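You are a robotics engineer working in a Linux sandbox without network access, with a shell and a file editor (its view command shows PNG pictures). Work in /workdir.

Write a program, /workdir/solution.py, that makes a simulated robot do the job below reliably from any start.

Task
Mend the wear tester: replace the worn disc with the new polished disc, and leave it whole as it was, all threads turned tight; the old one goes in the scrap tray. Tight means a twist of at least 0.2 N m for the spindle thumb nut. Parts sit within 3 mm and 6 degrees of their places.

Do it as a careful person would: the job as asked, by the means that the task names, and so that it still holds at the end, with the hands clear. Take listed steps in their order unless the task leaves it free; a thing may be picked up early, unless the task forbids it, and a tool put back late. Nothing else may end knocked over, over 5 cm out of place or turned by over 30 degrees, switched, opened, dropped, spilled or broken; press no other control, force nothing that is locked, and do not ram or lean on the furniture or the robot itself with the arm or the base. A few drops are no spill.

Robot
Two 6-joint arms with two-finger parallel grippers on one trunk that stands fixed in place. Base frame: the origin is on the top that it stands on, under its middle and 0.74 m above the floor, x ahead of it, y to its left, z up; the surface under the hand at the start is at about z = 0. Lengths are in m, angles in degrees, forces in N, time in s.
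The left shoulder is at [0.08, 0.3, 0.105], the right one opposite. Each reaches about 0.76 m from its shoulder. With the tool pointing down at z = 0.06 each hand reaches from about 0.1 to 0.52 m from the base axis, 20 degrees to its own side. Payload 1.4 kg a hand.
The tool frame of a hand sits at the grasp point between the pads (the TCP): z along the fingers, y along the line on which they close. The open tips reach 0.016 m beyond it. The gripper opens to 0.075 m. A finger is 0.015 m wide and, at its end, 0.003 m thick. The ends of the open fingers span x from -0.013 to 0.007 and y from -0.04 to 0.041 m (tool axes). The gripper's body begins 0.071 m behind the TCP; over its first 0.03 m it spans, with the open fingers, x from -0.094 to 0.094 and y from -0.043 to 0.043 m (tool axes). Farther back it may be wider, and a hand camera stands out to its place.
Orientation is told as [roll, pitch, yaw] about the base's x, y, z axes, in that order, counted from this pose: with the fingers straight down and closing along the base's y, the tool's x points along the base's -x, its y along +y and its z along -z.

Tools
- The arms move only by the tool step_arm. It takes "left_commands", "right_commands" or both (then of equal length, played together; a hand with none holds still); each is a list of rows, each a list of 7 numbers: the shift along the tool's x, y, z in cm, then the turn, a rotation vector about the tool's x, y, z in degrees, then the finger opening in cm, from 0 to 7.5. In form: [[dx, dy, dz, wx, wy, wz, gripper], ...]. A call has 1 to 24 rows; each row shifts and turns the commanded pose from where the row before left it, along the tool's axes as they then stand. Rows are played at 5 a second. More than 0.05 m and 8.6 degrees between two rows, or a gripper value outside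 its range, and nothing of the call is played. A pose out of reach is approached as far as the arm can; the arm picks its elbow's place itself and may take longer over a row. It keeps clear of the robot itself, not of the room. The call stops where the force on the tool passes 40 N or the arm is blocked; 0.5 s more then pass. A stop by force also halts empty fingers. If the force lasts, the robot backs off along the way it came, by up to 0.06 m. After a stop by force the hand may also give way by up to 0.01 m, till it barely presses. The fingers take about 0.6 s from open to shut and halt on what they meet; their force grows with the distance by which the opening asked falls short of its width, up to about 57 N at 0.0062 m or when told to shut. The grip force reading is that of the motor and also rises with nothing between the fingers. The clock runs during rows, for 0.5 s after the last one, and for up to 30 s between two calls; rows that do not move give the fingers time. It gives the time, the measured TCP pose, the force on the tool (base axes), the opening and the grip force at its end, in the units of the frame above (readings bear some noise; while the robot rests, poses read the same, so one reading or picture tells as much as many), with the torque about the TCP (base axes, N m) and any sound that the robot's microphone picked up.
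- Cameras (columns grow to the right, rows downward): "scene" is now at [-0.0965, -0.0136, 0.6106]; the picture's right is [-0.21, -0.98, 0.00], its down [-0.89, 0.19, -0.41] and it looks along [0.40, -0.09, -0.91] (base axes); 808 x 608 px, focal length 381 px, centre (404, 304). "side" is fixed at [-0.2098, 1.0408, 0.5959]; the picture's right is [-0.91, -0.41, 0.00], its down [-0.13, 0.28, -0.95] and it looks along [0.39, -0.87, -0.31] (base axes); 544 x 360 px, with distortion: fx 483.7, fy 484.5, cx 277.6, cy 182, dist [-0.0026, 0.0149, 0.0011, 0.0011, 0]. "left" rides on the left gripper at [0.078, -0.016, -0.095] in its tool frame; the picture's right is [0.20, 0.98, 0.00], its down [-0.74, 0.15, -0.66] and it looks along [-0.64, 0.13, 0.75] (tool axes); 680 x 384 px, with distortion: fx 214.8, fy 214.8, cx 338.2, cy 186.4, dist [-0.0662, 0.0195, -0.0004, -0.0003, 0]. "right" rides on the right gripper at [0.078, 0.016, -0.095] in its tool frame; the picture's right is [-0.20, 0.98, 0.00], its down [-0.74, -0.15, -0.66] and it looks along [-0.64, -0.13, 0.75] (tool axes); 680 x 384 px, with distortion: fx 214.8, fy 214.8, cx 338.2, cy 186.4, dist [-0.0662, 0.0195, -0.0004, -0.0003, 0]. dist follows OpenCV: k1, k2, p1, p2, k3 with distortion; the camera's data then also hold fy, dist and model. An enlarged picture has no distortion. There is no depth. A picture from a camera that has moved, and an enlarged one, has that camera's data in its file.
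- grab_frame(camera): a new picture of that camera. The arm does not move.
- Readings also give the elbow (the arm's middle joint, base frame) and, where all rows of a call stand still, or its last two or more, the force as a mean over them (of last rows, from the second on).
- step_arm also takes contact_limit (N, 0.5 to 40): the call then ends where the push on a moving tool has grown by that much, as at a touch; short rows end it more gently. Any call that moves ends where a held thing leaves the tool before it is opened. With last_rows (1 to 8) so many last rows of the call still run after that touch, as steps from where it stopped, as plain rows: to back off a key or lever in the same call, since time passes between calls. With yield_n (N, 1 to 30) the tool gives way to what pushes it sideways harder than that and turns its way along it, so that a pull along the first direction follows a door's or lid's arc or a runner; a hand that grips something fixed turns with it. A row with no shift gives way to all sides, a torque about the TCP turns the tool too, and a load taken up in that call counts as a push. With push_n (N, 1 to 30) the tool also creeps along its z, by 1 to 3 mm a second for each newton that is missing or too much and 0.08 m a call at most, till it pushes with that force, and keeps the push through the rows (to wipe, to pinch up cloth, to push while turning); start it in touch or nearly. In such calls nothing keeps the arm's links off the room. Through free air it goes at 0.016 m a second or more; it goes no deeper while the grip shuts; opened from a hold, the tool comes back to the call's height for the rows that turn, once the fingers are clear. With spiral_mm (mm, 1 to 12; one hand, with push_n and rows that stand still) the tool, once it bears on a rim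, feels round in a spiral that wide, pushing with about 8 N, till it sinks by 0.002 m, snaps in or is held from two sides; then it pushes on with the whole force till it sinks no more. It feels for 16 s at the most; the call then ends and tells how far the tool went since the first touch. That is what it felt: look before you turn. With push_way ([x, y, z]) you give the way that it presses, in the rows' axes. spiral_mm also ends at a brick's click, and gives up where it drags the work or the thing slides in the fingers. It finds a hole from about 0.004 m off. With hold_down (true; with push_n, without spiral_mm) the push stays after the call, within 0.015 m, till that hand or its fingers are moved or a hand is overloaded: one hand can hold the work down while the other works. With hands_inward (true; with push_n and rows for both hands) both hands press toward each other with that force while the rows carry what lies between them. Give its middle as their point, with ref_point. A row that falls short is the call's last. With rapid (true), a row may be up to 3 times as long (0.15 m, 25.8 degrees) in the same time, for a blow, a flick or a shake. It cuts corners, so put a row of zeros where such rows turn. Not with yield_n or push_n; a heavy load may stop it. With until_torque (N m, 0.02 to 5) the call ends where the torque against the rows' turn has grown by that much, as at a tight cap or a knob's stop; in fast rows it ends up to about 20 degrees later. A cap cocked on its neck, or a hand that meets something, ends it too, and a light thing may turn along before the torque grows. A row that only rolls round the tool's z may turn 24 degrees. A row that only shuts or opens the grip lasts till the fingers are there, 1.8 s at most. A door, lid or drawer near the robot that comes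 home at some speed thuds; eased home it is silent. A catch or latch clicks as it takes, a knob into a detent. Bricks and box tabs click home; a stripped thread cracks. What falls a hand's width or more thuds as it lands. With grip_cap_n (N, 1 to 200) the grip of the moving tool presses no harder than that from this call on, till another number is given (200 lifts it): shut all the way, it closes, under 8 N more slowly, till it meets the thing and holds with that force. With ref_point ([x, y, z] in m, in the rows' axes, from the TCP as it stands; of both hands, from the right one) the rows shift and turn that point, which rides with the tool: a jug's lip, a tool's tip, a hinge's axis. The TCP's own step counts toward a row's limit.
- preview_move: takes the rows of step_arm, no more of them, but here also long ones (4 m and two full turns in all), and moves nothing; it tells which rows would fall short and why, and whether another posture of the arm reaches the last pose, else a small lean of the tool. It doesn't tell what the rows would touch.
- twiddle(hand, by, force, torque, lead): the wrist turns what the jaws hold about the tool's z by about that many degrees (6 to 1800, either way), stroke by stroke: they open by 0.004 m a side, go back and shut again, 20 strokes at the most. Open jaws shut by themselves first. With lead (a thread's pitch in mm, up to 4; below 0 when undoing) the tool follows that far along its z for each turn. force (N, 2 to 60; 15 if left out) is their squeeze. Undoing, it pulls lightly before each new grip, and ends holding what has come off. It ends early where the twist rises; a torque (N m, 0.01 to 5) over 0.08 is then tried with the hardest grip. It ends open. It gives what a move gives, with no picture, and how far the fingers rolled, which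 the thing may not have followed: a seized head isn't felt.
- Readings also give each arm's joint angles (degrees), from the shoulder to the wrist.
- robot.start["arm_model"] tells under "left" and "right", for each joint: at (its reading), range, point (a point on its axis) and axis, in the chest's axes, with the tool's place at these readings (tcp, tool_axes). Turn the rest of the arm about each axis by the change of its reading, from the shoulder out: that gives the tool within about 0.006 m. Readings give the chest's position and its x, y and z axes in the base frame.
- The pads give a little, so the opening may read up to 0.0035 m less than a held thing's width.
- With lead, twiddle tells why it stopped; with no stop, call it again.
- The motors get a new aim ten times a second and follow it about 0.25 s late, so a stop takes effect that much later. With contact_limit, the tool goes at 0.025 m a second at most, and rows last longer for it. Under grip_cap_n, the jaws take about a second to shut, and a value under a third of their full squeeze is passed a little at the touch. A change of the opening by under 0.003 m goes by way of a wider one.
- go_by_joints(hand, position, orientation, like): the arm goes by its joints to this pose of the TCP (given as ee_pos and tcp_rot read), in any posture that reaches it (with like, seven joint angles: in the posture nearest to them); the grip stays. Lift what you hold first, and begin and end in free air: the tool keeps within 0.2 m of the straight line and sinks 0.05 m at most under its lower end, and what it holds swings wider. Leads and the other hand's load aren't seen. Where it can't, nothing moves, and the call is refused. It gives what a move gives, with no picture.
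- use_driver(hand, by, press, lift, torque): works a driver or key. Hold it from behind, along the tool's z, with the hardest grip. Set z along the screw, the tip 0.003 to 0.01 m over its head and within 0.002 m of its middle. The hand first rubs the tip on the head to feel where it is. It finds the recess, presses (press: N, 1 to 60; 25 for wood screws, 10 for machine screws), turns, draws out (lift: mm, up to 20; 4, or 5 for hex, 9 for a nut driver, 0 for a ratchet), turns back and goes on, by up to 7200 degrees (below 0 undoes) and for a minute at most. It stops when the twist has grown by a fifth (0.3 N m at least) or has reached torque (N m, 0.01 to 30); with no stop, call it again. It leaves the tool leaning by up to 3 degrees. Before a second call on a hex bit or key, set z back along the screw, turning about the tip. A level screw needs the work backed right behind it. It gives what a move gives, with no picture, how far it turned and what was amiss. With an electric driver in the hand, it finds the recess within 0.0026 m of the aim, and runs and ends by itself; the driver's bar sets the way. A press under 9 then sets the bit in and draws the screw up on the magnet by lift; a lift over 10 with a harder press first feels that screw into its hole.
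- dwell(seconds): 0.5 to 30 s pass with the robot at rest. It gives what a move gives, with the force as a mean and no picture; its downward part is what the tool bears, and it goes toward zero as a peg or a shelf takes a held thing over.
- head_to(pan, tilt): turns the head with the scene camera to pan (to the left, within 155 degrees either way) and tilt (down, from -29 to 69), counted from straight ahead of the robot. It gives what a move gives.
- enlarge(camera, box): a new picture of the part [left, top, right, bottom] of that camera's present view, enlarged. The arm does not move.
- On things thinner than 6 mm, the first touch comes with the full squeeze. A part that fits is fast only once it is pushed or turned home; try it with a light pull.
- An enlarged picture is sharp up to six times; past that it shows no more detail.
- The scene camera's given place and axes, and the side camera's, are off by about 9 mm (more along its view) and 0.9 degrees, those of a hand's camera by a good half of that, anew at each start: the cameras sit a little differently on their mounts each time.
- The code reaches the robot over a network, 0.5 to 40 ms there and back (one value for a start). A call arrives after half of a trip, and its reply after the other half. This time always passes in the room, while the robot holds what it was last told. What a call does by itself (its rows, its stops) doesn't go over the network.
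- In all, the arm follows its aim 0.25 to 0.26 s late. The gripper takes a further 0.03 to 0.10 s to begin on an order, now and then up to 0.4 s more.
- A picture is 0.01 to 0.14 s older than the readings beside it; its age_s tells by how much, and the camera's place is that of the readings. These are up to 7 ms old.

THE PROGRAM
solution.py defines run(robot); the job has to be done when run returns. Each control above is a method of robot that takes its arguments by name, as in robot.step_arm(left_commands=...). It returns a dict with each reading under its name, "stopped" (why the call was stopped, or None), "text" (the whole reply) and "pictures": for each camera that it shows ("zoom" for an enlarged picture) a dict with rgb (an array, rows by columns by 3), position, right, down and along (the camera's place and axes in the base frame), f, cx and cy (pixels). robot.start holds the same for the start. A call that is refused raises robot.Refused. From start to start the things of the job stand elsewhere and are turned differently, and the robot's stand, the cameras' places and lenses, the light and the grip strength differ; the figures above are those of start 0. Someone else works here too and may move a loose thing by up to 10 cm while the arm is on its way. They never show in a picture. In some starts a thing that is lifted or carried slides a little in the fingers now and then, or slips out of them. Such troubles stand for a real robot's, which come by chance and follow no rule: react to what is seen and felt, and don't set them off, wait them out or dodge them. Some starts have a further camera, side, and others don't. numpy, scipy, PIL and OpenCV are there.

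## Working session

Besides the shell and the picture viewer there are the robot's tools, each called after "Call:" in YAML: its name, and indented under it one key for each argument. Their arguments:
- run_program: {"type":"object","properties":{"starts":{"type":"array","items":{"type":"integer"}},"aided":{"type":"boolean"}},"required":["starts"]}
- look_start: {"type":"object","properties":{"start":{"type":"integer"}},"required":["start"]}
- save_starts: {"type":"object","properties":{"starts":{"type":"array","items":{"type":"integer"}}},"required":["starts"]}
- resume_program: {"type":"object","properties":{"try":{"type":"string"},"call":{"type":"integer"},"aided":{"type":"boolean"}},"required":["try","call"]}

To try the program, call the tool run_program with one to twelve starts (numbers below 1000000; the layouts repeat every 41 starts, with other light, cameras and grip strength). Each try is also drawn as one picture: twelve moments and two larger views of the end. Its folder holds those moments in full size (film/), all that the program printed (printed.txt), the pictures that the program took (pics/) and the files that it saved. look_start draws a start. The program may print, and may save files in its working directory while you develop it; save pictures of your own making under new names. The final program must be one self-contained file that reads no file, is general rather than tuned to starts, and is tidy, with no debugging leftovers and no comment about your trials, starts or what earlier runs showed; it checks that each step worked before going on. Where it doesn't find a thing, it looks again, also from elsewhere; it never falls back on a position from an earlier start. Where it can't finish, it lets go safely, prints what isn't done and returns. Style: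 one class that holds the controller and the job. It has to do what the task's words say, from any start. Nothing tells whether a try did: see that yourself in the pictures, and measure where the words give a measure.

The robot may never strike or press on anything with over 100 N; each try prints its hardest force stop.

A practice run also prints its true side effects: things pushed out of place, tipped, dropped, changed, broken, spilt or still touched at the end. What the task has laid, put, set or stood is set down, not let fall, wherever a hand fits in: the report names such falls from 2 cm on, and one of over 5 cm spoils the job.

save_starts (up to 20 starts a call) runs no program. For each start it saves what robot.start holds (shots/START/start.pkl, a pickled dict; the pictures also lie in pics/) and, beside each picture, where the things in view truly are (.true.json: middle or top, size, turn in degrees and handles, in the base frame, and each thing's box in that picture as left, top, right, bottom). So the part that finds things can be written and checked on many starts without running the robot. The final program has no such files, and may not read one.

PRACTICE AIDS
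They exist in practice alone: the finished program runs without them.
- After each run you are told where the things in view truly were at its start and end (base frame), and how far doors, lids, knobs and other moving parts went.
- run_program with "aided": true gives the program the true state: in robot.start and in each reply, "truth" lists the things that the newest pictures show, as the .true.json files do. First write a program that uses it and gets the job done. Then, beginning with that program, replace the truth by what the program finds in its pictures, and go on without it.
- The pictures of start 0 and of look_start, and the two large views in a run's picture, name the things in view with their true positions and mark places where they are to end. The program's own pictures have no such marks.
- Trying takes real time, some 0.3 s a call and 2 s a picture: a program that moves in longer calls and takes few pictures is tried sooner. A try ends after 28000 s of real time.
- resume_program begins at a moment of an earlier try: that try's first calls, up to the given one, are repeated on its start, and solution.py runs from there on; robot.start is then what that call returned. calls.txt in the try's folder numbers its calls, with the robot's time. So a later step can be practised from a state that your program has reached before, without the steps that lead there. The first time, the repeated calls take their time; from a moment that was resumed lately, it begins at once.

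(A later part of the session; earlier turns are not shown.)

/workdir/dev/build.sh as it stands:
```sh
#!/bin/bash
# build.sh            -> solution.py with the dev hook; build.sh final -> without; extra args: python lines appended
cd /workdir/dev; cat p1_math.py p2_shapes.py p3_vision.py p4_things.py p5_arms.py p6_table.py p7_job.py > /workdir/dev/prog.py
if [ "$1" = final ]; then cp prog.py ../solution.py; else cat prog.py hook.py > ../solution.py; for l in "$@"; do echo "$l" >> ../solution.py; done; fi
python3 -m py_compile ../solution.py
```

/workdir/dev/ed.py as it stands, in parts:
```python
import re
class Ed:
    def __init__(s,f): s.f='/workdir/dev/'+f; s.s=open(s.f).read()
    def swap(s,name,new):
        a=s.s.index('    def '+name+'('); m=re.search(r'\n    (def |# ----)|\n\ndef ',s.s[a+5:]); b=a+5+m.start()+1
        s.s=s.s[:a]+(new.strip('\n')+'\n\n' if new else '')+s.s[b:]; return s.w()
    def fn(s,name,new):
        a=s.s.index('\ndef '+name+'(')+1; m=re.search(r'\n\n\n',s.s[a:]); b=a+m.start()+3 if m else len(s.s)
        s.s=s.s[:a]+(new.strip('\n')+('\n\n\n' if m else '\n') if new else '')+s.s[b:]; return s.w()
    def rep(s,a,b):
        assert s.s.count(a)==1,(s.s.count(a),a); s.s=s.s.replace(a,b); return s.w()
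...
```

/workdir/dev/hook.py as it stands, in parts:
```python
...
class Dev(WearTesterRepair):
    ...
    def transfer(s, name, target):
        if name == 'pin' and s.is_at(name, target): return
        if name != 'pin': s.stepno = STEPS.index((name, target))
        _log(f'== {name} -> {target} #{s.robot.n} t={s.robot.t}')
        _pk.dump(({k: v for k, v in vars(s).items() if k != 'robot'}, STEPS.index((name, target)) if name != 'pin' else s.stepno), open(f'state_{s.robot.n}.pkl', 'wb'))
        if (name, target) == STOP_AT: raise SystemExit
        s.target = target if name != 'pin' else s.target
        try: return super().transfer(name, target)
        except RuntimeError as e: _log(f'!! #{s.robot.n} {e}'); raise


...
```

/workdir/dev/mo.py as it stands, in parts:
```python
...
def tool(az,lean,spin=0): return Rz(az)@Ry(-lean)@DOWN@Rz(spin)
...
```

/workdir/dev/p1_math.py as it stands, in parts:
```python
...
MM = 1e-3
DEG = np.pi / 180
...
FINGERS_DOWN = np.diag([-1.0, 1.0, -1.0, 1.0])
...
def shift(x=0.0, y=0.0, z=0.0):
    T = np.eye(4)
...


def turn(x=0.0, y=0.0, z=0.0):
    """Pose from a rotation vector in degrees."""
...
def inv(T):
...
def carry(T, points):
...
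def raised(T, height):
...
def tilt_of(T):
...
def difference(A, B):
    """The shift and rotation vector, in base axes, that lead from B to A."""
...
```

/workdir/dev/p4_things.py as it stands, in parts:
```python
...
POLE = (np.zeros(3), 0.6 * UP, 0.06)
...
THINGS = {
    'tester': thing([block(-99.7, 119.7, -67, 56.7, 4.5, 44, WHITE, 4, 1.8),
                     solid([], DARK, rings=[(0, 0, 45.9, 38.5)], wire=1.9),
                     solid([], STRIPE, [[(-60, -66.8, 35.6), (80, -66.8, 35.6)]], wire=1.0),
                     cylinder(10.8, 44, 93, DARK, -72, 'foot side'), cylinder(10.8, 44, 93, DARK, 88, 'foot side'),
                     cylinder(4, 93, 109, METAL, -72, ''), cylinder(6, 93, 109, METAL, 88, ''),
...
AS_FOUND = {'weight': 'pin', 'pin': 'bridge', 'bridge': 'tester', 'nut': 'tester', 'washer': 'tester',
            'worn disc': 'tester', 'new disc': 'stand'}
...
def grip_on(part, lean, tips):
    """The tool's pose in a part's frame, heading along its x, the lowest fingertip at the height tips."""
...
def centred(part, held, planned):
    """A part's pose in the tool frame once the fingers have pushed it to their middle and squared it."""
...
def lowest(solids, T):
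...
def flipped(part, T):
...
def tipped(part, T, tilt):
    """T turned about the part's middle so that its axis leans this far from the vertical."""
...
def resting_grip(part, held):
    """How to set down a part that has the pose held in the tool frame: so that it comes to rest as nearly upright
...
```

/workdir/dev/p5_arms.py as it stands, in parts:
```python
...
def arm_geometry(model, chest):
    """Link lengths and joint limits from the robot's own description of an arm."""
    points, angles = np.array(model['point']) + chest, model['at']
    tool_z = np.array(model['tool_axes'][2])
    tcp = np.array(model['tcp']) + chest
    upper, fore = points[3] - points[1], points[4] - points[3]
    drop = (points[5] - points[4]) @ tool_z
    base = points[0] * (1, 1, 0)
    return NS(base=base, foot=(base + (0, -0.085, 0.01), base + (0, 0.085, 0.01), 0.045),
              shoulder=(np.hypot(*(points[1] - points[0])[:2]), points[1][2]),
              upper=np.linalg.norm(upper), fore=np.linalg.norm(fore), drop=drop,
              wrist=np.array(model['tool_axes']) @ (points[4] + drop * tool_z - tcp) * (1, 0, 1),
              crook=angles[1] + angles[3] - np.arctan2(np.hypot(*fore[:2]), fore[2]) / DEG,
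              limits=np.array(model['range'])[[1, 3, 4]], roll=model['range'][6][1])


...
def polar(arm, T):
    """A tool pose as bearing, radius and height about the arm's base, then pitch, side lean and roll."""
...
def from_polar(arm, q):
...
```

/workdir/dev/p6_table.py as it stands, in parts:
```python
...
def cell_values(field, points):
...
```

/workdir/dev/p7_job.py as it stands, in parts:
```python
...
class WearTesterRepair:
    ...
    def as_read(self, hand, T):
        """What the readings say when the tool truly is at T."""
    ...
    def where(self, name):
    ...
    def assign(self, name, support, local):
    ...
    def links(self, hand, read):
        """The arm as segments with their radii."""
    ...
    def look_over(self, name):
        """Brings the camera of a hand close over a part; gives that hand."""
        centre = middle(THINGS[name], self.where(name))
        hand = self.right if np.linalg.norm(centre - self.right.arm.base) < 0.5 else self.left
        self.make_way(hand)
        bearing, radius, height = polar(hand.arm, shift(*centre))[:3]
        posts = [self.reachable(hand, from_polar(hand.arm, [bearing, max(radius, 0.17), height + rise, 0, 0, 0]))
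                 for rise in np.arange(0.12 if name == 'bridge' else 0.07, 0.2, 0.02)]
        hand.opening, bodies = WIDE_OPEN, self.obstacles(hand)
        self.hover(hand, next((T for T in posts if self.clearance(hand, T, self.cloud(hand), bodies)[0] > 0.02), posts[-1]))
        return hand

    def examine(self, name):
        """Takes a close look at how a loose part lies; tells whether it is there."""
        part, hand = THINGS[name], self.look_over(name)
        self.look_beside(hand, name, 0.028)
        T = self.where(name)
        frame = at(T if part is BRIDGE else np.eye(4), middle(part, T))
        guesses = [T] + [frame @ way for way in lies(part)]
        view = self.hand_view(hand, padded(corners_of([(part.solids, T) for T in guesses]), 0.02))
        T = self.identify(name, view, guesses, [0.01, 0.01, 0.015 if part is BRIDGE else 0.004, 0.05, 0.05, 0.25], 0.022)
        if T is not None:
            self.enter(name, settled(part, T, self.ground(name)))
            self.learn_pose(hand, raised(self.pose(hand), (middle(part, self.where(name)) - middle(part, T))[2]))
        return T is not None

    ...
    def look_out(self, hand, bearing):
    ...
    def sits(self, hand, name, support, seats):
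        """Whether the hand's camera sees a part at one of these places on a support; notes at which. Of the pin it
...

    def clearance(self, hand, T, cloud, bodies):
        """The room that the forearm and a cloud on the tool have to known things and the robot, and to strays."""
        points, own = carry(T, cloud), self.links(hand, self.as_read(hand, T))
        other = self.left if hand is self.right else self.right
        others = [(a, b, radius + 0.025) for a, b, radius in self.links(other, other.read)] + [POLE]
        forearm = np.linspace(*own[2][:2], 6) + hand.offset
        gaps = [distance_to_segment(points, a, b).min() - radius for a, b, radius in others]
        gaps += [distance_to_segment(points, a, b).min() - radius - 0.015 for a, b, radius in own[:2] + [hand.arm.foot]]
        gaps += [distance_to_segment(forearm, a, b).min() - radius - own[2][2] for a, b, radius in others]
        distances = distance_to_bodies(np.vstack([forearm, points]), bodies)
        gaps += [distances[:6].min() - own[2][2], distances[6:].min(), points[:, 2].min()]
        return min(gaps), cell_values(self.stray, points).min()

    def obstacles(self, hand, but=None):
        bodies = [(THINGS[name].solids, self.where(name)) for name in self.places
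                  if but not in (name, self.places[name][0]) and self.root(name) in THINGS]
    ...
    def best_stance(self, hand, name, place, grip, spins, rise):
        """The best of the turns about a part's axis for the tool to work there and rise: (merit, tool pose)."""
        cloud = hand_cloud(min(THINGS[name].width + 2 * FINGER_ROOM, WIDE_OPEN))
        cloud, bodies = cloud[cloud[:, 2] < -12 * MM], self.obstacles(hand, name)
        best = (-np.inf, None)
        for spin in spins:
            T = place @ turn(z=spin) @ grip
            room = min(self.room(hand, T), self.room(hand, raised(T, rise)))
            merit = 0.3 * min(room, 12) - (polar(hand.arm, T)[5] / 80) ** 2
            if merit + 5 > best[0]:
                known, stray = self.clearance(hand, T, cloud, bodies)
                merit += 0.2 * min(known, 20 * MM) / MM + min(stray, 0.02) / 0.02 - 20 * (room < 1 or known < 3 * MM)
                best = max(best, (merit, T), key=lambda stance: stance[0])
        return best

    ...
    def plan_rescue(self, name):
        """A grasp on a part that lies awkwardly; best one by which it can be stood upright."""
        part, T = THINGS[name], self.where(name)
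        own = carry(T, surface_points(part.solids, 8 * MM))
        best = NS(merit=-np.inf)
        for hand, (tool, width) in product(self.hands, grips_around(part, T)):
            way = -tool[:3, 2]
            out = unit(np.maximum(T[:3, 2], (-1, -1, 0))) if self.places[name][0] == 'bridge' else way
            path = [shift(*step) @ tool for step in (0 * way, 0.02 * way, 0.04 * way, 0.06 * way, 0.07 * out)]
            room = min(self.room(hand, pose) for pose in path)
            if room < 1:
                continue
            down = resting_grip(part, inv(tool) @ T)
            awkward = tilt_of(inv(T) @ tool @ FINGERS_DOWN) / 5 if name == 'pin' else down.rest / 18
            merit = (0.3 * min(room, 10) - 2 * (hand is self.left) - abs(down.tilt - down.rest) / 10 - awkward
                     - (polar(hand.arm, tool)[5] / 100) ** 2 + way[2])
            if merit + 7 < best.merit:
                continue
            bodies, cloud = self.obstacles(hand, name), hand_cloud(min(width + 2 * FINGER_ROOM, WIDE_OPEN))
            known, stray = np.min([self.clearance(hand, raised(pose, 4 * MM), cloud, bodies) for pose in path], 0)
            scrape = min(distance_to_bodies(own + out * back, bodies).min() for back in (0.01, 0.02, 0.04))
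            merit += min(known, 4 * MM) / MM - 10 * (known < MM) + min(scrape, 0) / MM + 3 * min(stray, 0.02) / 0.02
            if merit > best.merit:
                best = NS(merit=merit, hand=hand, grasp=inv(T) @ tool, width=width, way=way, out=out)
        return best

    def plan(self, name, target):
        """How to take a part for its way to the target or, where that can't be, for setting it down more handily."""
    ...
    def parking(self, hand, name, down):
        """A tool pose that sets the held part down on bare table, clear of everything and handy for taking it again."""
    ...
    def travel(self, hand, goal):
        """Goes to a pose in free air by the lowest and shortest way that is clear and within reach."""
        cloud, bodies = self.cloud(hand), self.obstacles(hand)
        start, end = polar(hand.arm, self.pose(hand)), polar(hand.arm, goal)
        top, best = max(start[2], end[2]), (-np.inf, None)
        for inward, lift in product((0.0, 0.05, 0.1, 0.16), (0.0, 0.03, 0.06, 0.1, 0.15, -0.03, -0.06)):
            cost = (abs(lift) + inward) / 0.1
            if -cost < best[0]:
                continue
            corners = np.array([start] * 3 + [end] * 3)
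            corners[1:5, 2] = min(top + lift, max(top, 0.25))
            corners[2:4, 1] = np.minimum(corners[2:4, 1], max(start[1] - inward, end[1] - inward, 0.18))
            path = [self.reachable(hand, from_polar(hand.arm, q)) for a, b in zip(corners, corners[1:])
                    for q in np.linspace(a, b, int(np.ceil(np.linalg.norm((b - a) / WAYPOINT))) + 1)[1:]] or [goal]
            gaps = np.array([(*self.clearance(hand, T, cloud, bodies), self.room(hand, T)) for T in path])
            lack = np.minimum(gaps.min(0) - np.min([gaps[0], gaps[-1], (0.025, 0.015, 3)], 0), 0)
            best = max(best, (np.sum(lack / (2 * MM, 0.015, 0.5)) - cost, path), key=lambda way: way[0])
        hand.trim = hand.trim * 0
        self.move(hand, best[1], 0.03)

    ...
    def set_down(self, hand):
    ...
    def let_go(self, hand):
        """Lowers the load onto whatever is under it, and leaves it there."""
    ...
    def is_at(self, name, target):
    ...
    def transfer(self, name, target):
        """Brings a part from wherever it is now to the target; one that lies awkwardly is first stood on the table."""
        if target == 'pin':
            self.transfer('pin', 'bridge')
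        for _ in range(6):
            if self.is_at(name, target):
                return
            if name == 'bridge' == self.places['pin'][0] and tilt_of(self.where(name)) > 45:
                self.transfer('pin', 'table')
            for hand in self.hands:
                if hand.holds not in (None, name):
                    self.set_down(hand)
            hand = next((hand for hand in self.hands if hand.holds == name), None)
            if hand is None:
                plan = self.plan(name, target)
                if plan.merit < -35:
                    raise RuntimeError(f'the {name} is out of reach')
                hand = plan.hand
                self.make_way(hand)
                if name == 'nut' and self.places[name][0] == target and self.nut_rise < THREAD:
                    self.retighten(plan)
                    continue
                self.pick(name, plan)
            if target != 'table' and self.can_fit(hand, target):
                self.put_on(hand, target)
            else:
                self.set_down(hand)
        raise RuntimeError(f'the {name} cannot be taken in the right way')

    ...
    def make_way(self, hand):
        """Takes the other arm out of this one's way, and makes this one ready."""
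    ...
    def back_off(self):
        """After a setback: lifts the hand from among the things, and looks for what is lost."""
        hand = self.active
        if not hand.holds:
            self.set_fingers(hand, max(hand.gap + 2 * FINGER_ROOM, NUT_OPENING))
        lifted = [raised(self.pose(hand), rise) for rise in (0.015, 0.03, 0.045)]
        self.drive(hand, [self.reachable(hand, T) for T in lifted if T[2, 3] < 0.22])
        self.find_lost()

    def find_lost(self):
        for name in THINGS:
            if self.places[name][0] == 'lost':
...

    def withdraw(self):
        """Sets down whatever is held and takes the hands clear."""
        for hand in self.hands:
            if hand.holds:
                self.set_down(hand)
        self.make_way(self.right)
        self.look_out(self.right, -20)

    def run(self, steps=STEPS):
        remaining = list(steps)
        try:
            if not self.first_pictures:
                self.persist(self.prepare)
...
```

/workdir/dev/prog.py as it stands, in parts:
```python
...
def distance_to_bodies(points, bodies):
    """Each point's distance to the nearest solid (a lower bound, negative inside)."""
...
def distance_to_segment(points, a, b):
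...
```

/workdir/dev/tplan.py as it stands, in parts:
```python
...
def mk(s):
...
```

```bash
cd /workdir/dev; cat > e_3.py <<'EOF'
from ed import Ed
e=Ed('p7_job.py')
e.swap('clearance','''
    def clearance(self, hand, T, cloud, bodies):
        """For a cloud on the tool at T: its and the forearm's distance to known things, its distance to strays,
        and its ease, which falls below zero as it nears the arm's own base."""
        points, own = carry(T, cloud), self.links(hand, self.as_read(hand, T))
        other = self.left if hand is self.right else self.right
        forearm = np.linspace(*own[2][:2], 6) + hand.offset
        both = np.vstack([forearm, points])
        distances = [distance_to_segment(both, a, b) - radius - 0.025 for a, b, radius in self.links(other, other.read)]
        distances += [distance_to_segment(both, *POLE[:2]) - POLE[2], distance_to_bodies(both, bodies), both[:, 2]]
        nearest = np.min(distances, 0)
        inner = min(distance_to_segment(points, a, b).min() - radius for a, b, radius in own[:2] + [hand.arm.foot])
        return (min(nearest[:6].min() - own[2][2], nearest[6:].min()), cell_values(self.stray, points).min(),
                -(min(inner - 0.025, 0) / 0.013) ** 2)
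''')
e.rep("""                known, stray = self.clearance(hand, T, cloud, bodies)
                merit += 0.2 * min(known, 20 * MM) / MM + min(stray, 0.02) / 0.02 - 20 * (room < 1 or known < 3 * MM)
""","""                known, stray, ease = self.clearance(hand, T, cloud, bodies)
                merit += min(known, 0.02) / 0.005 + min(stray, 0.02) / 0.02 + ease - 20 * (room < 1 or known < 3 * MM)
""")
e.rep("known, stray = np.min([self.clearance(hand, raised(pose, 4 * MM), cloud, bodies) for pose in path], 0)","known, stray, ease = np.min([self.clearance(hand, raised(pose, 4 * MM), cloud, bodies) for pose in path], 0)")
e.rep("merit += min(known, 4 * MM) / MM - 10 * (known < MM) + min(scrape, 0) / MM + 3 * min(stray, 0.02) / 0.02","merit += (min(known, 4 * MM) + min(scrape, 0)) / MM - 10 * (known < MM) + min(stray, 0.02) / 0.007 + ease")
e.rep("(0.025, 0.015, 3)], 0), 0)","(0.025, 0.015, 0, 3)], 0), 0)")
e.rep("lack / (2 * MM, 0.015, 0.5)","lack / (2 * MM, 0.015, 1, 0.5)")
Ed('p5_arms.py').rep("0.01), 0.045)","0.01), 0.07)")
EOF
python3 e_3.py; ./build.sh; OMP_NUM_THREADS=1 python3 tplan.py 0 6 12 13 39 31 2>&1 | cut -c1-260
cat > tu.py <<'EOF'
from tplan import *
W,N,D,WA,B,P=[THINGS[k] for k in('weight','nut','new disc','washer','bridge','pin')]
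for part,n in((W,'w'),(N,'n'),(P,'p')):
  out=[]
  for a in (0,20,38,43,52,70,90,128,142,160,180):
    held=inv(shift(z=part.waist)@turn(y=-a)@FINGERS_DOWN@shift(z=-.007))
    try: d=resting_grip(part,held); T=d.tool@held; out.append(f'{a}:lean{180-tilt_of(d.tool):.0f},{d.tilt}->{d.rest}({tilt_of(T):.0f})')
    except RuntimeError: out.append(f'{a}:none')
  print(n,*out)
out=[]
for a in (0,20,45,70,90,99,128,160,180,-90,-170):
    held=inv(shift(-.022,0,B.waist)@turn(x=a)@FINGERS_DOWN@shift(z=-.007)); d=resting_grip(B,held); T=d.tool@held
    out.append(f'{a}:lean{180-tilt_of(d.tool):.0f},{d.tilt}->{d.rest}({tilt_of(T):.0f})')
print('b',*out)
for n,part in THINGS.items():
    if n in AS_FOUND and n!='pin':
        g=grip_on(part,part.leans[0],part.tips); X=inv(g)@shift(.001,.002,0)@turn(x=3,z=4); c=centred(part,X,inv(g)); print(n,np.round(difference(c,inv(g))*([1e3]*3+[1/DEG]*3),1))
j=mk(1); j.right.read=from_polar(j.right.arm,[-40,.2,.21,-20,0,0])
for n in('weight','bridge','nut','washer'): j.assign(n,'table',shift(-.1,-.6-.05*len(n),0))
Tt=j.where('tester')
for n,tilt in(('bridge',90),('bridge',180),('pin',81),('weight',90),('nut',90),('nut',180)):
  part=THINGS[n]; old=j.places[n]
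  if n=='bridge': j.places['pin']=('lost',np.eye(4))
  for where,Q,z in(('table',shift(.25,-.45),0),('deck',Tt@shift(.052,-.03),.044)):
    if where=='deck' and n in('bridge','pin'): continue
    out=''
    for yaw in (0,45,90,135,180,270):
        T=turn(z=yaw)@turn(x=tilt)@shift(z=-part.waist); T=shift(*Q[:2,3],z-lowest(part.solids,T))@T; j.assign(n,'table',T); t0=time.time()
        p=j.plan(n,AS_FOUND[n])
        if p.merit>-100:
            d=resting_grip(part,inv(p.grasp)); out+=f' | {p.merit:.1f}{p.hand.name[0]} w{p.width*1e3:.0f} {d.tilt}>{d.rest} l{180-tilt_of(T@p.grasp):.0f} {time.time()-t0:.1f}s'
            if yaw in(0,90):
                j.assign(n,p.hand.name,inv(p.grasp)); t0=time.time(); G=j.parking(p.hand,n,d); out+=' P'+str(np.round(polar(p.hand.arm,G)*(1,1e3,1e3,1,1,1)).astype(int))+f'{time.time()-t0:.0f}s'
                if n=='pin': out+=' fit %s %.1f'%(180-tilt_of(inv(p.grasp)),0)
        else: out+=' | none'
    print(n,tilt,where,out)
  j.places[n]=old
EOF
python3 tu.py
```

```text
0: wei 8.6P-75,275,0 bri 8.3P-100,277,0 nut 8.6P-65,370,0 was 8.5P-80,371,0 worl 6.5 new 7.0 was 8.5 nut 8.6 bri 8.3 wei 8.5 11s
6: wei 8.6P54,231,29 bri 6.8P-73,281,27 nut 7.8P29,205,-29 was 8.4P-105,264,0 worl 5.8 new 4.6[ 0 120  9 -63] was 8.4 nut 7.8 bri 6.8 wei 8.5 10s
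12: wei 8.6P-110,275,0 bri 8.2P-90,359,0 nut 8.0P20,220,29 was 8.4P-105,369,0 worr 3.2[ 53 334 -30 -8] new 8.2 was 8.4 nut 8.0 bri 8.2 wei 8.6 10s
13: wei 8.6P-70,275,0 bri 8.4P-89,277,0 nut 8.6P-110,266,0 was 8.6P-59,371,0 worl 5.5 new 6.5 was 8.6 nut 8.6 bri 8.4 wei 8.5 11s
39: wei 8.6P14,260,0 bri 8.3P-90,277,0 nut 8.6P30,370,29 was 8.5P-70,281,0 worl 7.0 new 4.8[ 36 134  7 -68] was 8.5 nut 8.5 bri 8.3 wei 8.6 6s
31: wei 8.6P-74,275,0 bri 7.8P-92,266,27 nut 7.9P59,205,0 was 8.4P-64,369,0 worl 7.0 new 8.1 was 8.4 nut 7.9 bri 7.8 wei 8.5 5s
w 0:lean0,0->0(0) 20:lean20,0->0(0) 38:lean38,0->0(0) 43:lean41,2->0(2) 52:lean42,10->0(10) 70:lean46,24->0(24) 90:lean48,42->0(42) 128:lean42,10->0(170) 142:lean38,0->0(180) 160:lean20,0->0(180) 180:lean0,0->0(180)
n 0:lean0,0->0(0) 20:lean20,0->0(0) 38:lean38,0->0(0) 43:lean41,2->0(2) 52:lean40,12->0(12) 70:lean20,90->90(90) 90:lean0,90->90(90) 128:lean38,90->90(90) 142:lean42,100->90(100) 160:lean20,180->180(180) 180:lean0,180->180(180)
p 0:lean51,51->81(51) 20:lean47,67->81(67) 38:lean43,81->81(81) 43:lean38,81->81(81) 52:lean29,81->81(81) 70:lean11,81->81(81) 90:lean9,81->81(81) 128:lean41,87->81(87) 142:lean41,101->81(101) 160:lean45,115->81(115) 180:lean51,129->81(129)
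b 0:lean0,0->0(0) 20:lean20,0->0(0) 45:lean45,0->0(0) 70:lean50,20->0(20) 90:lean50,40->0(40) 99:lean51,48->0(48) 128:lean38,90->90(90) 160:lean50,110->90(110) 180:lean52,128->90(128) -90:lean50,40->0(40) -170:lean50,120->90(120)
bridge [-1.  0.  0.  0.  0.  0.]
weight [-1.   0.   0.4  0.   0.   0. ]
nut [-1.  0.  0.  0.  0.  0.]
washer [-1.  0.  0.  0.  0.  0.]
worn disc [-1.   0.   0.2  0.   0.   0. ]
new disc [-1.   0.   0.1  0.   0.   0. ]
bridge 90 table  | 5.7r w12 42>0 l19 0.1s P[ 40 211  18 -45 -27  82]1s | 5.8r w12 42>0 l19 0.1s | 6.4r w12 42>0 l19 0.1s P[ 16 246  18 -48  18 -58]1s | 6.9r w12 40>0 l0 0.1s | 6.7r w12 40>0 l0 0.1s | 6.5r w12 40>0 l0 0.1s
bridge 180 table  | 0.5r w28 132>90 l19 0.1s P[ 23 218  24 -25  46 -49]2s | 0.8r w28 132>90 l19 0.2s | 1.4r w28 132>90 l19 0.1s P[ 10 210  24 -13 -50   0]2s | 1.9r w28 130>90 l0 0.1s | 1.7r w28 130>90 l0 0.1s | 1.7r w28 128>90 l0 0.1s
pin 81 table  | -6.0r w22 81>81 l15 0.2s P[ 40 190  21   0   0 -90]4s fit 80.68798353570196 0.0 | -3.5r w22 81>81 l9 0.2s | -2.8r w22 81>81 l24 0.2s P[ 39 190  21   0  19 -89]4s fit 61.68798353570196 0.0 | 1.0r w22 81>81 l38 0.2s | 1.8r w22 81>81 l38 0.1s | -4.1r w22 81>81 l18 0.2s
weight 90 table  | 9.4r w48 10>0 l40 0.2s P[  9 220  21   1  42 -88]1s | 8.2r w48 26>0 l19 0.2s | 7.9r w48 26>0 l24 0.3s P[ 11 218  26 -26 -38 -52]1s | 9.0r w48 10>0 l40 0.3s | 9.4r w48 10>0 l40 0.2s | 7.9r w48 26>0 l24 0.3s
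weight 90 deck  | 6.8r w24 40>0 l10 0.4s P[  6 230  29 -46 -23  69]1s | 7.8r w48 18>0 l32 0.3s | 9.5r w48 10>0 l40 0.3s P[  9 220  21   1  42 -88]1s | 9.6r w48 10>0 l40 0.3s | 6.9r w24 38>0 l19 0.5s | 9.5r w48 10>0 l40 0.2s
nut 90 table  | 5.7r w15 90>90 l10 0.4s P[ 10 236  20   0   0 -30]6s | 5.9r w27 90>90 l0 0.3s | 5.7r w27 90>90 l10 0.4s P[ 10 235  20   0   9 -90]5s | 8.4r w27 12>0 l38 0.3s | 9.2r w27 12>0 l38 0.2s | 5.7r w27 90>90 l10 0.4s
nut 90 deck  | 8.4r w27 12>0 l38 0.2s P[ 29 192  16  23  33 -52]1s | 5.8r w15 90>90 l19 0.4s | 5.5r w15 90>90 l10 0.3s P[ 10 236  20   0   0 -30]6s | 5.7r w27 90>90 l28 0.3s | 7.4l w27 12>0 l38 0.4s | 8.3r w27 12>0 l40 0.2s
nut 180 table  | 4.5r w27 100>90 l38 0.7s P[ 38 190  20   3 -42  85]5s | 4.5r w27 100>90 l38 0.7s | 4.5r w27 100>90 l38 0.6s P[ 38 190  20   3 -42  85]5s | 4.5r w27 100>90 l38 0.7s | 4.5r w27 100>90 l38 0.8s | 4.5r w27 100>90 l38 0.7s
nut 180 deck  | 4.6r w27 100>90 l38 0.8s P[ 38 190  20   3 -42  85]5s | 4.6r w27 100>90 l38 0.8s | 4.6r w27 100>90 l38 0.7s P[ 38 190  20   3 -42  85]5s | 4.6r w27 100>90 l38 0.7s | 4.6r w27 100>90 l38 0.6s | 4.6r w27 100>90 l38 0.6s
```

```bash
cd /workdir/dev; cat > e_4.py <<'EOF'
from ed import Ed
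e=Ed('p7_job.py')
e.rep("""        T = self.where(name)
        T = tipped(part, flipped(part, T) if part.reversible and tilt_of(T) > 90 else T, down.rest)
""","""        T = tipped(part, self.where(name), down.rest)
""")
e.rep("After a setback: lifts the hand from among the things, and looks for what is lost.","After a setback: lifts the hand from among the things.")
e.rep("""for T in lifted if T[2, 3] < 0.22])
        self.find_lost()
""","""for T in lifted if T[2, 3] < 0.22])
""")
e.rep("""        if target == 'pin':
            self.transfer('pin', 'bridge')
""","""        self.find_lost()
        if target == 'pin':
            self.transfer('pin', 'bridge')
""")
e.swap('withdraw','''
    def withdraw(self):
        """Sets down whatever is held and takes the hands clear."""
        for hand in (hand for hand in self.hands if hand.holds):
            try:
                self.set_down(hand)
            except RuntimeError:
                if hand.holds:
                    self.let_go(hand)
        self.make_way(self.right)
        self.look_out(self.right, -20)
''')
e=Ed('hook.py')
e.rep("        if name == 'pin' and s.is_at(name, target): return\n","        if name == 'pin' and s.is_at(name, target): return\n")
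EOF
python3 e_4.py; ./build.sh "PLAN={3:{1:110,'stop':3},18:{1:150,'stop':3},19:{1:80,'stop':3},8:{1:200,'stop':3},1:{0:120,'stop':2},15:{2:120,'stop':4},16:{2:220,'stop':4},7:{1:260,'stop':3},23:{1:130,'stop':3},12:{2:90,'stop':4}}"; grep -h "TEST DROP" ../runs/022_start*/log.txt
```

```text
!! TEST DROP ('weight', 'table') #22
!! TEST DROP ('nut', 'table') #139
!! TEST DROP ('weight', 'table') #22
!! TEST DROP ('nut', 'table') #160
!! TEST DROP ('washer', 'table') #154
!! TEST DROP ('worn disc', 'tray') #192
!! TEST DROP ('new disc', 'tester') #253
!! TEST DROP ('bridge', 'table') #39
!! TEST DROP ('weight', 'table') #22
!! TEST DROP ('bridge', 'table') #41
!! TEST DROP ('weight', 'table') #23
!! TEST DROP ('bridge', 'table') #59
!! TEST DROP ('bridge', 'table') #37
```

Call:
run_program:
  starts: [3,18,19,8,1,15,16,7,23,12]
  aided: true

```text
start 3: the program ran to its end; ended at 479 s after 272 calls; force stops 0; side effects: none; picture: runs/024_start3/film.png
truly, at the start (base frame, m): wear tester base middle [0.342, -0.115, 0.055], turned -88.0 degrees; polished disc middle [0.528, -0.203, 0.02], turned -61.0 degrees; clamp washer middle [0.347, -0.105, 0.07], turned -88.0 degrees; pin bridge middle [0.347, -0.113, 0.105], turned -88.0 degrees; wear pin middle [0.348, -0.128, 0.117], turned -88.0 degrees; pin weight middle [0.348, -0.128, 0.148], turned -88.0 degrees; spindle thumb nut middle [0.347, -0.105, 0.081], turned -88.0 degrees; worn disc middle [0.347, -0.105, 0.062], turned -88.0 degrees; scrap tray floor top [0.27, 0.113, 0.004], turned -50.0 degrees; disc stand middle [0.528, -0.203, 0.012], turned -61.0 degrees; scrap tray middle [0.27, 0.113, 0.014], turned -50.0 degrees; leaflet middle [0.597, -0.02, 0.133], turned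 -44.0 degrees
truly, at the end (base frame, m): wear tester base middle [0.342, -0.115, 0.055], turned -88.0 degrees; polished disc middle [0.528, -0.203, 0.02], turned -61.0 degrees; clamp washer middle [0.346, -0.105, 0.07], turned -88.0 degrees; pin bridge middle [0.434, -0.418, 0.012], turned 105.0 degrees; wear pin middle [0.243, -0.157, 0.028], turned -64.0 degrees; pin weight middle [0.32, -0.328, 0.012], turned -125.0 degrees; spindle thumb nut middle [0.214, -0.08, 0.008], turned 7.0 degrees; worn disc middle [0.346, -0.105, 0.062], turned -88.0 degrees; scrap tray floor top [0.27, 0.113, 0.004], turned -50.0 degrees; scrap tray middle [0.27, 0.113, 0.014], turned -50.0 degrees; disc stand middle [0.528, -0.203, 0.012], turned -61.0 degrees; leaflet middle [0.597, -0.02, 0.133], turned -44.0 degrees
Setback: the bridge slipped out of the fingers
Setback: the bridge is not where it was
calls 272 t 478.9 cpu 121

start 18: the program ran to its end; ended at 182 s after 100 calls; force stops 8, the hardest at 44 N; side effects: none; picture: runs/024_start18/film.png
truly, at the start (base frame, m): wear tester base middle [0.295, -0.121, 0.055], turned -72.0 degrees; polished disc middle [0.431, -0.314, 0.02], turned -24.0 degrees; clamp washer middle [0.297, -0.11, 0.07], turned -72.0 degrees; pin bridge middle [0.299, -0.118, 0.105], turned -72.0 degrees; wear pin middle [0.304, -0.132, 0.117], turned -72.0 degrees; pin weight middle [0.304, -0.132, 0.148], turned -72.0 degrees; spindle thumb nut middle [0.297, -0.11, 0.081], turned -72.0 degrees; worn disc middle [0.297, -0.11, 0.062], turned -72.0 degrees; scrap tray floor top [0.206, 0.102, 0.004], turned -53.0 degrees; disc stand middle [0.431, -0.314, 0.012], turned -24.0 degrees; scrap tray middle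 [0.206, 0.102, 0.014], turned -53.0 degrees; leaflet middle [0.665, -0.147, 0.133], turned -50.0 degrees
truly, at the end (base frame, m): wear tester base middle [0.295, -0.121, 0.055], turned -72.0 degrees; polished disc middle [0.432, -0.314, 0.02], turned -24.0 degrees; clamp washer middle [0.297, -0.11, 0.07], turned -72.0 degrees; pin bridge middle [0.29, -0.297, 0.014], turned 165.0 degrees; wear pin middle [0.305, -0.253, 0.01], turned 115.0 degrees; pin weight middle [0.294, -0.354, 0.012], turned -115.0 degrees; spindle thumb nut middle [0.297, -0.11, 0.081], turned -72.0 degrees; worn disc middle [0.297, -0.11, 0.062], turned -72.0 degrees; scrap tray floor top [0.206, 0.102, 0.004], turned -53.0 degrees; disc stand middle [0.432, -0.314, 0.012], turned -24.0 degrees; scrap tray middle [0.206, 0.102, 0.014], turned -53.0 degrees
Setback: the bridge slipped out of the fingers
Setback: the right arm was stopped on its way
Setback: the right arm was stopped on its way
Setback: the right arm was stopped on its way
Setback: the right arm was stopped on its way
Setback: the right arm was stopped on its way
Setback: the right arm was stopped on its way
Setback: the right arm was stopped on its way
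Not done: bridge to table; nut to table; washer to table; worn disc to tray; new disc to tester; washer to tester; nut to tester; bridge to tester; weight to pin
calls 100 t 182.3 cpu 54

start 19: the program ran to its end; ended at 119 s after 68 calls; force stops 0; side effects: none; picture: runs/024_start19/film.png
truly, at the start (base frame, m): wear tester base middle [0.293, -0.119, 0.055], turned -49.0 degrees; polished disc middle [0.363, -0.377, 0.02], turned -76.0 degrees; clamp washer middle [0.29, -0.109, 0.07], turned -49.0 degrees; pin bridge middle [0.295, -0.115, 0.105], turned -49.0 degrees; wear pin middle [0.305, -0.126, 0.117], turned -49.0 degrees; pin weight middle [0.305, -0.126, 0.148], turned -49.0 degrees; spindle thumb nut middle [0.29, -0.109, 0.081], turned -49.0 degrees; worn disc middle [0.29, -0.109, 0.062], turned -49.0 degrees; scrap tray floor top [0.471, 0.098, 0.004], turned -88.0 degrees; disc stand middle [0.363, -0.377, 0.012], turned -76.0 degrees; leaflet middle [0.562, -0.342, 0.133], turned -89.0 degrees; scrap tray middle [0.471, 0.098, 0.014], turned -88.0 degrees
truly, at the end (base frame, m): wear tester base middle [0.293, -0.119, 0.055], turned -49.0 degrees; polished disc middle [0.363, -0.377, 0.02], turned -76.0 degrees; clamp washer middle [0.29, -0.109, 0.07], turned -49.0 degrees; pin bridge middle [0.241, -0.161, 0.055], turned -49.0 degrees; wear pin middle [0.223, -0.197, 0.03], turned -40.0 degrees; pin weight middle [0.128, -0.583, 0.012], turned -154.0 degrees; spindle thumb nut middle [0.29, -0.109, 0.081], turned -49.0 degrees; worn disc middle [0.29, -0.109, 0.062], turned -49.0 degrees; scrap tray floor top [0.471, 0.098, 0.004], turned -88.0 degrees; scrap tray middle [0.471, 0.098, 0.014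], turned -88.0 degrees; disc stand middle [0.363, -0.377, 0.012], turned -76.0 degrees; leaflet middle [0.562, -0.342, 0.133], turned -89.0 degrees
Setback: the bridge slipped out of the fingers
Setback: the pin is out of reach
Setback: the pin is out of reach
Setback: the pin is out of reach
Setback: the pin is out of reach
Setback: the pin is out of reach
Setback: the pin is out of reach
Setback: the pin is out of reach
Not done: bridge to table; nut to table; washer to table; worn disc to tray; new disc to tester; washer to tester; nut to tester; bridge to tester; weight to pin
calls 68 t 119.3 cpu 44

start 8: the program ran to its end; ended at 210 s after 117 calls; force stops 0; side effects: none; picture: runs/024_start8/film.png
truly, at the start (base frame, m): wear tester base middle [0.326, -0.107, 0.055], turned -114.0 degrees; polished disc middle [0.271, -0.33, 0.02], turned -120.0 degrees; clamp washer middle [0.334, -0.1, 0.07], turned -114.0 degrees; pin bridge middle [0.331, -0.107, 0.105], turned -114.0 degrees; wear pin middle [0.325, -0.121, 0.117], turned -114.0 degrees; pin weight middle [0.325, -0.121, 0.148], turned -114.0 degrees; spindle thumb nut middle [0.334, -0.1, 0.081], turned -114.0 degrees; worn disc middle [0.334, -0.1, 0.062], turned -114.0 degrees; scrap tray floor top [0.291, 0.121, 0.004], turned -96.0 degrees; leaflet middle [0.56, -0.327, 0.133], turned -86.0 degrees; disc stand middle [0.271, -0.33, 0.012], turned -120.0 degrees; scrap tray middle [0.291, 0.121, 0.014], turned -96.0 degrees
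truly, at the end (base frame, m): wear tester base middle [0.326, -0.107, 0.055], turned -114.0 degrees; polished disc middle [0.271, -0.33, 0.02], turned -120.0 degrees; clamp washer middle [0.334, -0.1, 0.07], turned -114.0 degrees; pin bridge middle [0.014, -0.608, 0.014], turned 110.0 degrees; wear pin middle [0.002, -0.597, 0.013], turned 109.0 degrees; pin weight middle [0.385, -0.402, 0.012], turned -165.0 degrees; spindle thumb nut middle [0.334, -0.1, 0.081], turned -114.0 degrees; worn disc middle [0.334, -0.1, 0.062], turned -114.0 degrees; scrap tray floor top [0.291, 0.121, 0.004], turned -96.0 degrees; disc stand middle [0.271, -0.33, 0.012], turned -120.0 degrees; scrap tray middle [0.291, 0.121, 0.014], turned -96.0 degrees; leaflet middle [0.565, -0.328, 0.133], turned -87.0 degrees
Setback: the bridge slipped out of the fingers
Setback: the bridge met something on its way down
Setback: the bridge met something on its way down
Setback: the bridge met something on its way down
Setback: the bridge met something on its way down
Setback: the bridge met something on its way down
Setback: the bridge met something on its way down
Setback: the bridge met something on its way down
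Not done: bridge to table; nut to table; washer to table; worn disc to tray; new disc to tester; washer to tester; nut to tester; bridge to tester; weight to pin
calls 117 t 210.3 cpu 67

start 1: the program ran to its end; ended at 104 s after 73 calls; force stops 0; side effects: none; picture: runs/024_start1/film.png
truly, at the start (base frame, m): wear tester base middle [0.325, -0.092, 0.055], turned -45.0 degrees; polished disc middle [0.428, -0.313, 0.02], turned -25.0 degrees; clamp washer middle [0.322, -0.081, 0.07], turned -45.0 degrees; pin bridge middle [0.327, -0.087, 0.105], turned -45.0 degrees; wear pin middle [0.338, -0.098, 0.117], turned -45.0 degrees; pin weight middle [0.338, -0.098, 0.148], turned -45.0 degrees; spindle thumb nut middle [0.322, -0.081, 0.081], turned -45.0 degrees; worn disc middle [0.322, -0.081, 0.062], turned -45.0 degrees; scrap tray floor top [0.227, 0.103, 0.004], turned -35.0 degrees; disc stand middle [0.428, -0.313, 0.012], turned -25.0 degrees; scrap tray middle [0.227, 0.103, 0.014], turned -35.0 degrees; leaflet middle [0.665, -0.106, 0.133], turned -45.0 degrees
truly, at the end (base frame, m): wear tester base middle [0.325, -0.092, 0.055], turned -45.0 degrees; polished disc middle [0.428, -0.313, 0.02], turned -25.0 degrees; clamp washer middle [0.322, -0.081, 0.07], turned -45.0 degrees; pin bridge middle [0.361, -0.42, 0.012], turned -20.0 degrees; wear pin middle [0.375, -0.426, 0.051], turned -19.0 degrees; pin weight middle [0.308, -0.287, 0.012], turned -146.0 degrees; spindle thumb nut middle [0.322, -0.081, 0.081], turned -45.0 degrees; worn disc middle [0.322, -0.081, 0.062], turned -45.0 degrees; scrap tray floor top [0.227, 0.103, 0.004], turned -35.0 degrees; disc stand middle [0.428, -0.313, 0.012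], turned -25.0 degrees; scrap tray middle [0.227, 0.103, 0.014], turned -35.0 degrees; leaflet middle [0.665, -0.106, 0.133], turned -45.0 degrees
Setback: the weight slipped out of the fingers
calls 73 t 103.5 cpu 21

start 15: the program ran to its end; ended at 338 s after 217 calls; force stops 1, the hardest at 40 N; side effects: none; picture: runs/024_start15/film.png
truly, at the start (base frame, m): wear tester base middle [0.304, -0.08, 0.055], turned -103.0 degrees; polished disc middle [0.208, -0.339, 0.02], turned -81.0 degrees; clamp washer middle [0.311, -0.071, 0.07], turned -103.0 degrees; pin bridge middle [0.309, -0.079, 0.105], turned -103.0 degrees; wear pin middle [0.306, -0.094, 0.117], turned -103.0 degrees; pin weight middle [0.306, -0.094, 0.148], turned -103.0 degrees; spindle thumb nut middle [0.311, -0.071, 0.081], turned -103.0 degrees; worn disc middle [0.311, -0.071, 0.062], turned -103.0 degrees; scrap tray floor top [0.262, 0.149, 0.004], turned -80.0 degrees; disc stand middle [0.208, -0.339, 0.012], turned -81.0 degrees; leaflet middle [0.461, -0.429, 0.133], turned -91.0 degrees; scrap tray middle [0.262, 0.149, 0.014], turned -80.0 degrees
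truly, at the end (base frame, m): wear tester base middle [0.304, -0.08, 0.055], turned -103.0 degrees; polished disc middle [0.208, -0.339, 0.02], turned -81.0 degrees; clamp washer middle [0.161, -0.125, 0.004], turned -75.0 degrees; pin bridge middle [0.133, -0.566, 0.012], turned 141.0 degrees; wear pin middle [0.121, -0.559, 0.051], turned 145.0 degrees; pin weight middle [0.341, -0.358, 0.012], turned -142.0 degrees; worn disc middle [0.311, -0.071, 0.062], turned -103.0 degrees; scrap tray floor top [0.262, 0.149, 0.004], turned -80.0 degrees; disc stand middle [0.208, -0.339, 0.012], turned -81.0 degrees; scrap tray middle [0.262, 0.149, 0.014], turned -80.0 degrees
Setback: the weight slipped out of the fingers
Setback: the right arm was stopped on its way
Setback: the weight is not where it was
Setback: the nut slipped out of the fingers
calls 217 t 337.6 cpu 53

start 16: the program ran to its end; ended at 288 s after 166 calls; force stops 0; side effects: none; picture: runs/024_start16/film.png
truly, at the start (base frame, m): wear tester base middle [0.245, 0.009, 0.055], turned -78.0 degrees; polished disc middle [0.331, -0.237, 0.02], turned -98.0 degrees; clamp washer middle [0.248, 0.019, 0.07], turned -78.0 degrees; pin bridge middle [0.25, 0.012, 0.105], turned -78.0 degrees; wear pin middle [0.253, -0.003, 0.117], turned -78.0 degrees; pin weight middle [0.253, -0.003, 0.148], turned -78.0 degrees; spindle thumb nut middle [0.248, 0.019, 0.081], turned -78.0 degrees; worn disc middle [0.248, 0.019, 0.062], turned -78.0 degrees; scrap tray floor top [0.426, 0.126, 0.004], turned -71.0 degrees; disc stand middle [0.331, -0.237, 0.012], turned -98.0 degrees; leaflet middle [0.53, -0.209, 0.133], turned -99.0 degrees; scrap tray middle [0.426, 0.126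, 0.014], turned -71.0 degrees
truly, at the end (base frame, m): wear tester base middle [0.245, 0.009, 0.055], turned -78.0 degrees; polished disc middle [0.331, -0.237, 0.02], turned -98.0 degrees; clamp washer middle [0.225, -0.536, 0.004], turned -175.0 degrees; pin bridge middle [0.017, -0.55, 0.012], turned 79.0 degrees; wear pin middle [0.02, -0.536, 0.051], turned 79.0 degrees; pin weight middle [0.128, -0.564, 0.012], turned 145.0 degrees; spindle thumb nut middle [0.238, -0.141, 0.008], turned 10.0 degrees; worn disc middle [0.248, 0.019, 0.062], turned -78.0 degrees; scrap tray floor top [0.426, 0.126, 0.004], turned -71.0 degrees; scrap tray middle [0.426, 0.126, 0.014], turned -71.0 degrees; yellow exposure panel middle [0.236, -0.793, 0.068], turned -90.0 degrees; purple exposure panel middle [0.308, -0.793, 0.068], turned -90.0 degrees; disc stand middle [0.331, -0.237, 0.012], turned -98.0 degrees; green exposure panel middle [0.236, -0.855, 0.068], turned -90.0 degrees; panel holder middle [0.272, -0.855, 0.012], turned -90.0 degrees; blue exposure panel middle [0.232, -0.917, 0.068], turned -90.0 degrees
Setback: the nut slipped out of the fingers
calls 166 t 287.6 cpu 41

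start 7: the program ran to its end; ended at 398 s after 240 calls; force stops 0; side effects: none; picture: runs/024_start7/film.png
truly, at the start (base frame, m): wear tester base middle [0.224, -0.007, 0.055], turned -149.0 degrees; polished disc middle [0.227, -0.289, 0.02], turned -113.0 degrees; clamp washer middle [0.235, -0.006, 0.07], turned -149.0 degrees; pin bridge middle [0.229, -0.01, 0.105], turned -149.0 degrees; wear pin middle [0.216, -0.018, 0.117], turned -149.0 degrees; pin weight middle [0.216, -0.018, 0.148], turned -149.0 degrees; spindle thumb nut middle [0.235, -0.006, 0.081], turned -149.0 degrees; worn disc middle [0.235, -0.006, 0.062], turned -149.0 degrees; scrap tray floor top [0.369, 0.221, 0.004], turned -103.0 degrees; scrap tray middle [0.369, 0.221, 0.014], turned -103.0 degrees; leaflet middle [0.54, -0.273, 0.133], turned -102.0 degrees; disc stand middle [0.227, -0.289, 0.012], turned -113.0 degrees
truly, at the end (base frame, m): wear tester base middle [0.224, -0.007, 0.055], turned -149.0 degrees; polished disc middle [0.227, -0.289, 0.02], turned -113.0 degrees; clamp washer middle [0.235, -0.006, 0.07], turned -149.0 degrees; pin bridge middle [0.35, -0.457, 0.012], turned 94.0 degrees; wear pin middle [0.162, -0.513, 0.01], turned 145.0 degrees; pin weight middle [0.338, -0.211, 0.012], turned 166.0 degrees; spindle thumb nut middle [0.243, -0.183, 0.008], turned -93.0 degrees; worn disc middle [0.235, -0.006, 0.062], turned -149.0 degrees; scrap tray floor top [0.369, 0.221, 0.004], turned -103.0 degrees; disc stand middle [0.227, -0.289, 0.012], turned -113.0 degrees; scrap tray middle [0.369, 0.221, 0.014], turned -103.0 degrees; leaflet middle [0.54, -0.273, 0.133], turned -102.0 degrees
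Setback: the bridge slipped out of the fingers
Setback: the bridge is not where it was
calls 240 t 398.2 cpu 74

start 23: the program ran to its end; ended at 275 s after 165 calls; force stops 0; side effects: none; picture: runs/024_start23/film.png
truly, at the start (base frame, m): wear tester base middle [0.357, -0.085, 0.055], turned -80.0 degrees; polished disc middle [0.211, -0.221, 0.02], turned -96.0 degrees; clamp washer middle [0.36, -0.074, 0.07], turned -80.0 degrees; pin bridge middle [0.362, -0.082, 0.105], turned -80.0 degrees; wear pin middle [0.364, -0.097, 0.117], turned -80.0 degrees; pin weight middle [0.364, -0.097, 0.148], turned -80.0 degrees; spindle thumb nut middle [0.36, -0.074, 0.081], turned -80.0 degrees; worn disc middle [0.36, -0.074, 0.062], turned -80.0 degrees; scrap tray floor top [0.321, 0.173, 0.004], turned -103.0 degrees; scrap tray middle [0.321, 0.173, 0.014], turned -103.0 degrees; leaflet middle [0.508, -0.436, 0.133], turned -89.0 degrees; disc stand middle [0.211, -0.221, 0.012], turned -96.0 degrees
truly, at the end (base frame, m): wear tester base middle [0.357, -0.085, 0.055], turned -80.0 degrees; polished disc middle [0.211, -0.221, 0.02], turned -96.0 degrees; clamp washer middle [0.36, -0.074, 0.07], turned -80.0 degrees; pin bridge middle [0.165, -0.564, 0.012], turned 140.0 degrees; wear pin middle [0.153, -0.554, 0.051], turned 140.0 degrees; pin weight middle [0.347, -0.303, 0.012], turned -109.0 degrees; spindle thumb nut middle [0.232, -0.106, 0.008], turned -34.0 degrees; worn disc middle [0.36, -0.074, 0.062], turned -80.0 degrees; scrap tray floor top [0.321, 0.173, 0.004], turned -103.0 degrees; disc stand middle [0.211, -0.221, 0.012], turned -96.0 degrees; scrap tray middle [0.321, 0.173, 0.014], turned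 -103.0 degrees; leaflet middle [0.508, -0.436, 0.133], turned -89.0 degrees
Setback: the bridge slipped out of the fingers
calls 165 t 275.1 cpu 40

start 12: the program ran to its end; ended at 616 s after 287 calls; force stops 0; side effects: none; picture: runs/024_start12/film.png
truly, at the start (base frame, m): wear tester base middle [0.262, -0.04, 0.055], turned -97.0 degrees; polished disc middle [0.232, -0.324, 0.02], turned -116.0 degrees; clamp washer middle [0.268, -0.03, 0.07], turned -97.0 degrees; pin bridge middle [0.267, -0.038, 0.105], turned -97.0 degrees; wear pin middle [0.265, -0.053, 0.117], turned -97.0 degrees; pin weight middle [0.265, -0.053, 0.148], turned -97.0 degrees; spindle thumb nut middle [0.268, -0.03, 0.081], turned -97.0 degrees; worn disc middle [0.268, -0.03, 0.062], turned -97.0 degrees; scrap tray floor top [0.129, 0.166, 0.004], turned -88.0 degrees; disc stand middle [0.232, -0.324, 0.012], turned -116.0 degrees; leaflet middle [0.456, -0.402, 0.133], turned -89.0 degrees; scrap tray middle [0.129, 0.166, 0.014], turned -88.0 degrees
truly, at the end (base frame, m): wear tester base middle [0.262, -0.04, 0.055], turned -97.0 degrees; polished disc middle [0.232, -0.324, 0.02], turned -116.0 degrees; clamp washer middle [0.266, -0.213, 0.004], turned -180.0 degrees; pin bridge middle [0.133, -0.525, 0.012], turned 140.0 degrees; wear pin middle [0.12, -0.513, 0.051], turned 140.0 degrees; pin weight middle [-0.05, -0.537, 0.012], turned 99.0 degrees; spindle thumb nut middle [0.136, -0.114, 0.008], turned 12.0 degrees; worn disc middle [0.268, -0.03, 0.062], turned -97.0 degrees; scrap tray floor top [0.129, 0.166, 0.004], turned -88.0 degrees; disc stand middle [0.232, -0.324, 0.012], turned -116.0 degrees; leaflet middle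 [0.555, -0.089, 0.133], turned -117.0 degrees; scrap tray middle [0.129, 0.166, 0.014], turned -88.0 degrees
truly, parts that move: label printer lid turns from 0 (shut) to 100 (open) degrees: -0 at the start, -0 to -0 on the way, -0 at the end; hand crockmeter carriage slides from -80 (shut) to 10 (open) mm: 0 at the start, 0 to 0 on the way, 0 at the end; hand crockmeter peg slides from 0 (shut) to 45 (open) mm: -0 at the start, -0 to -0 on the way, -0 at the end; hand crockmeter crank turns from 0 (shut) to 360 (open) degrees: 0 at the start, 0 to 0 on the way, 0 at the end; hand crockmeter connecting rod turns from 0 (shut) to 360 (open) degrees: 0 at the start, 0 to 0 on the way, 0 at the end
Setback: the nut slipped out of the fingers
Setback: the left arm was stopped on its way
Setback: the nut is not where it was
Setback: the left arm was stopped on its way
Setback: the nut is not where it was
calls 287 t 616.0 cpu 193
```

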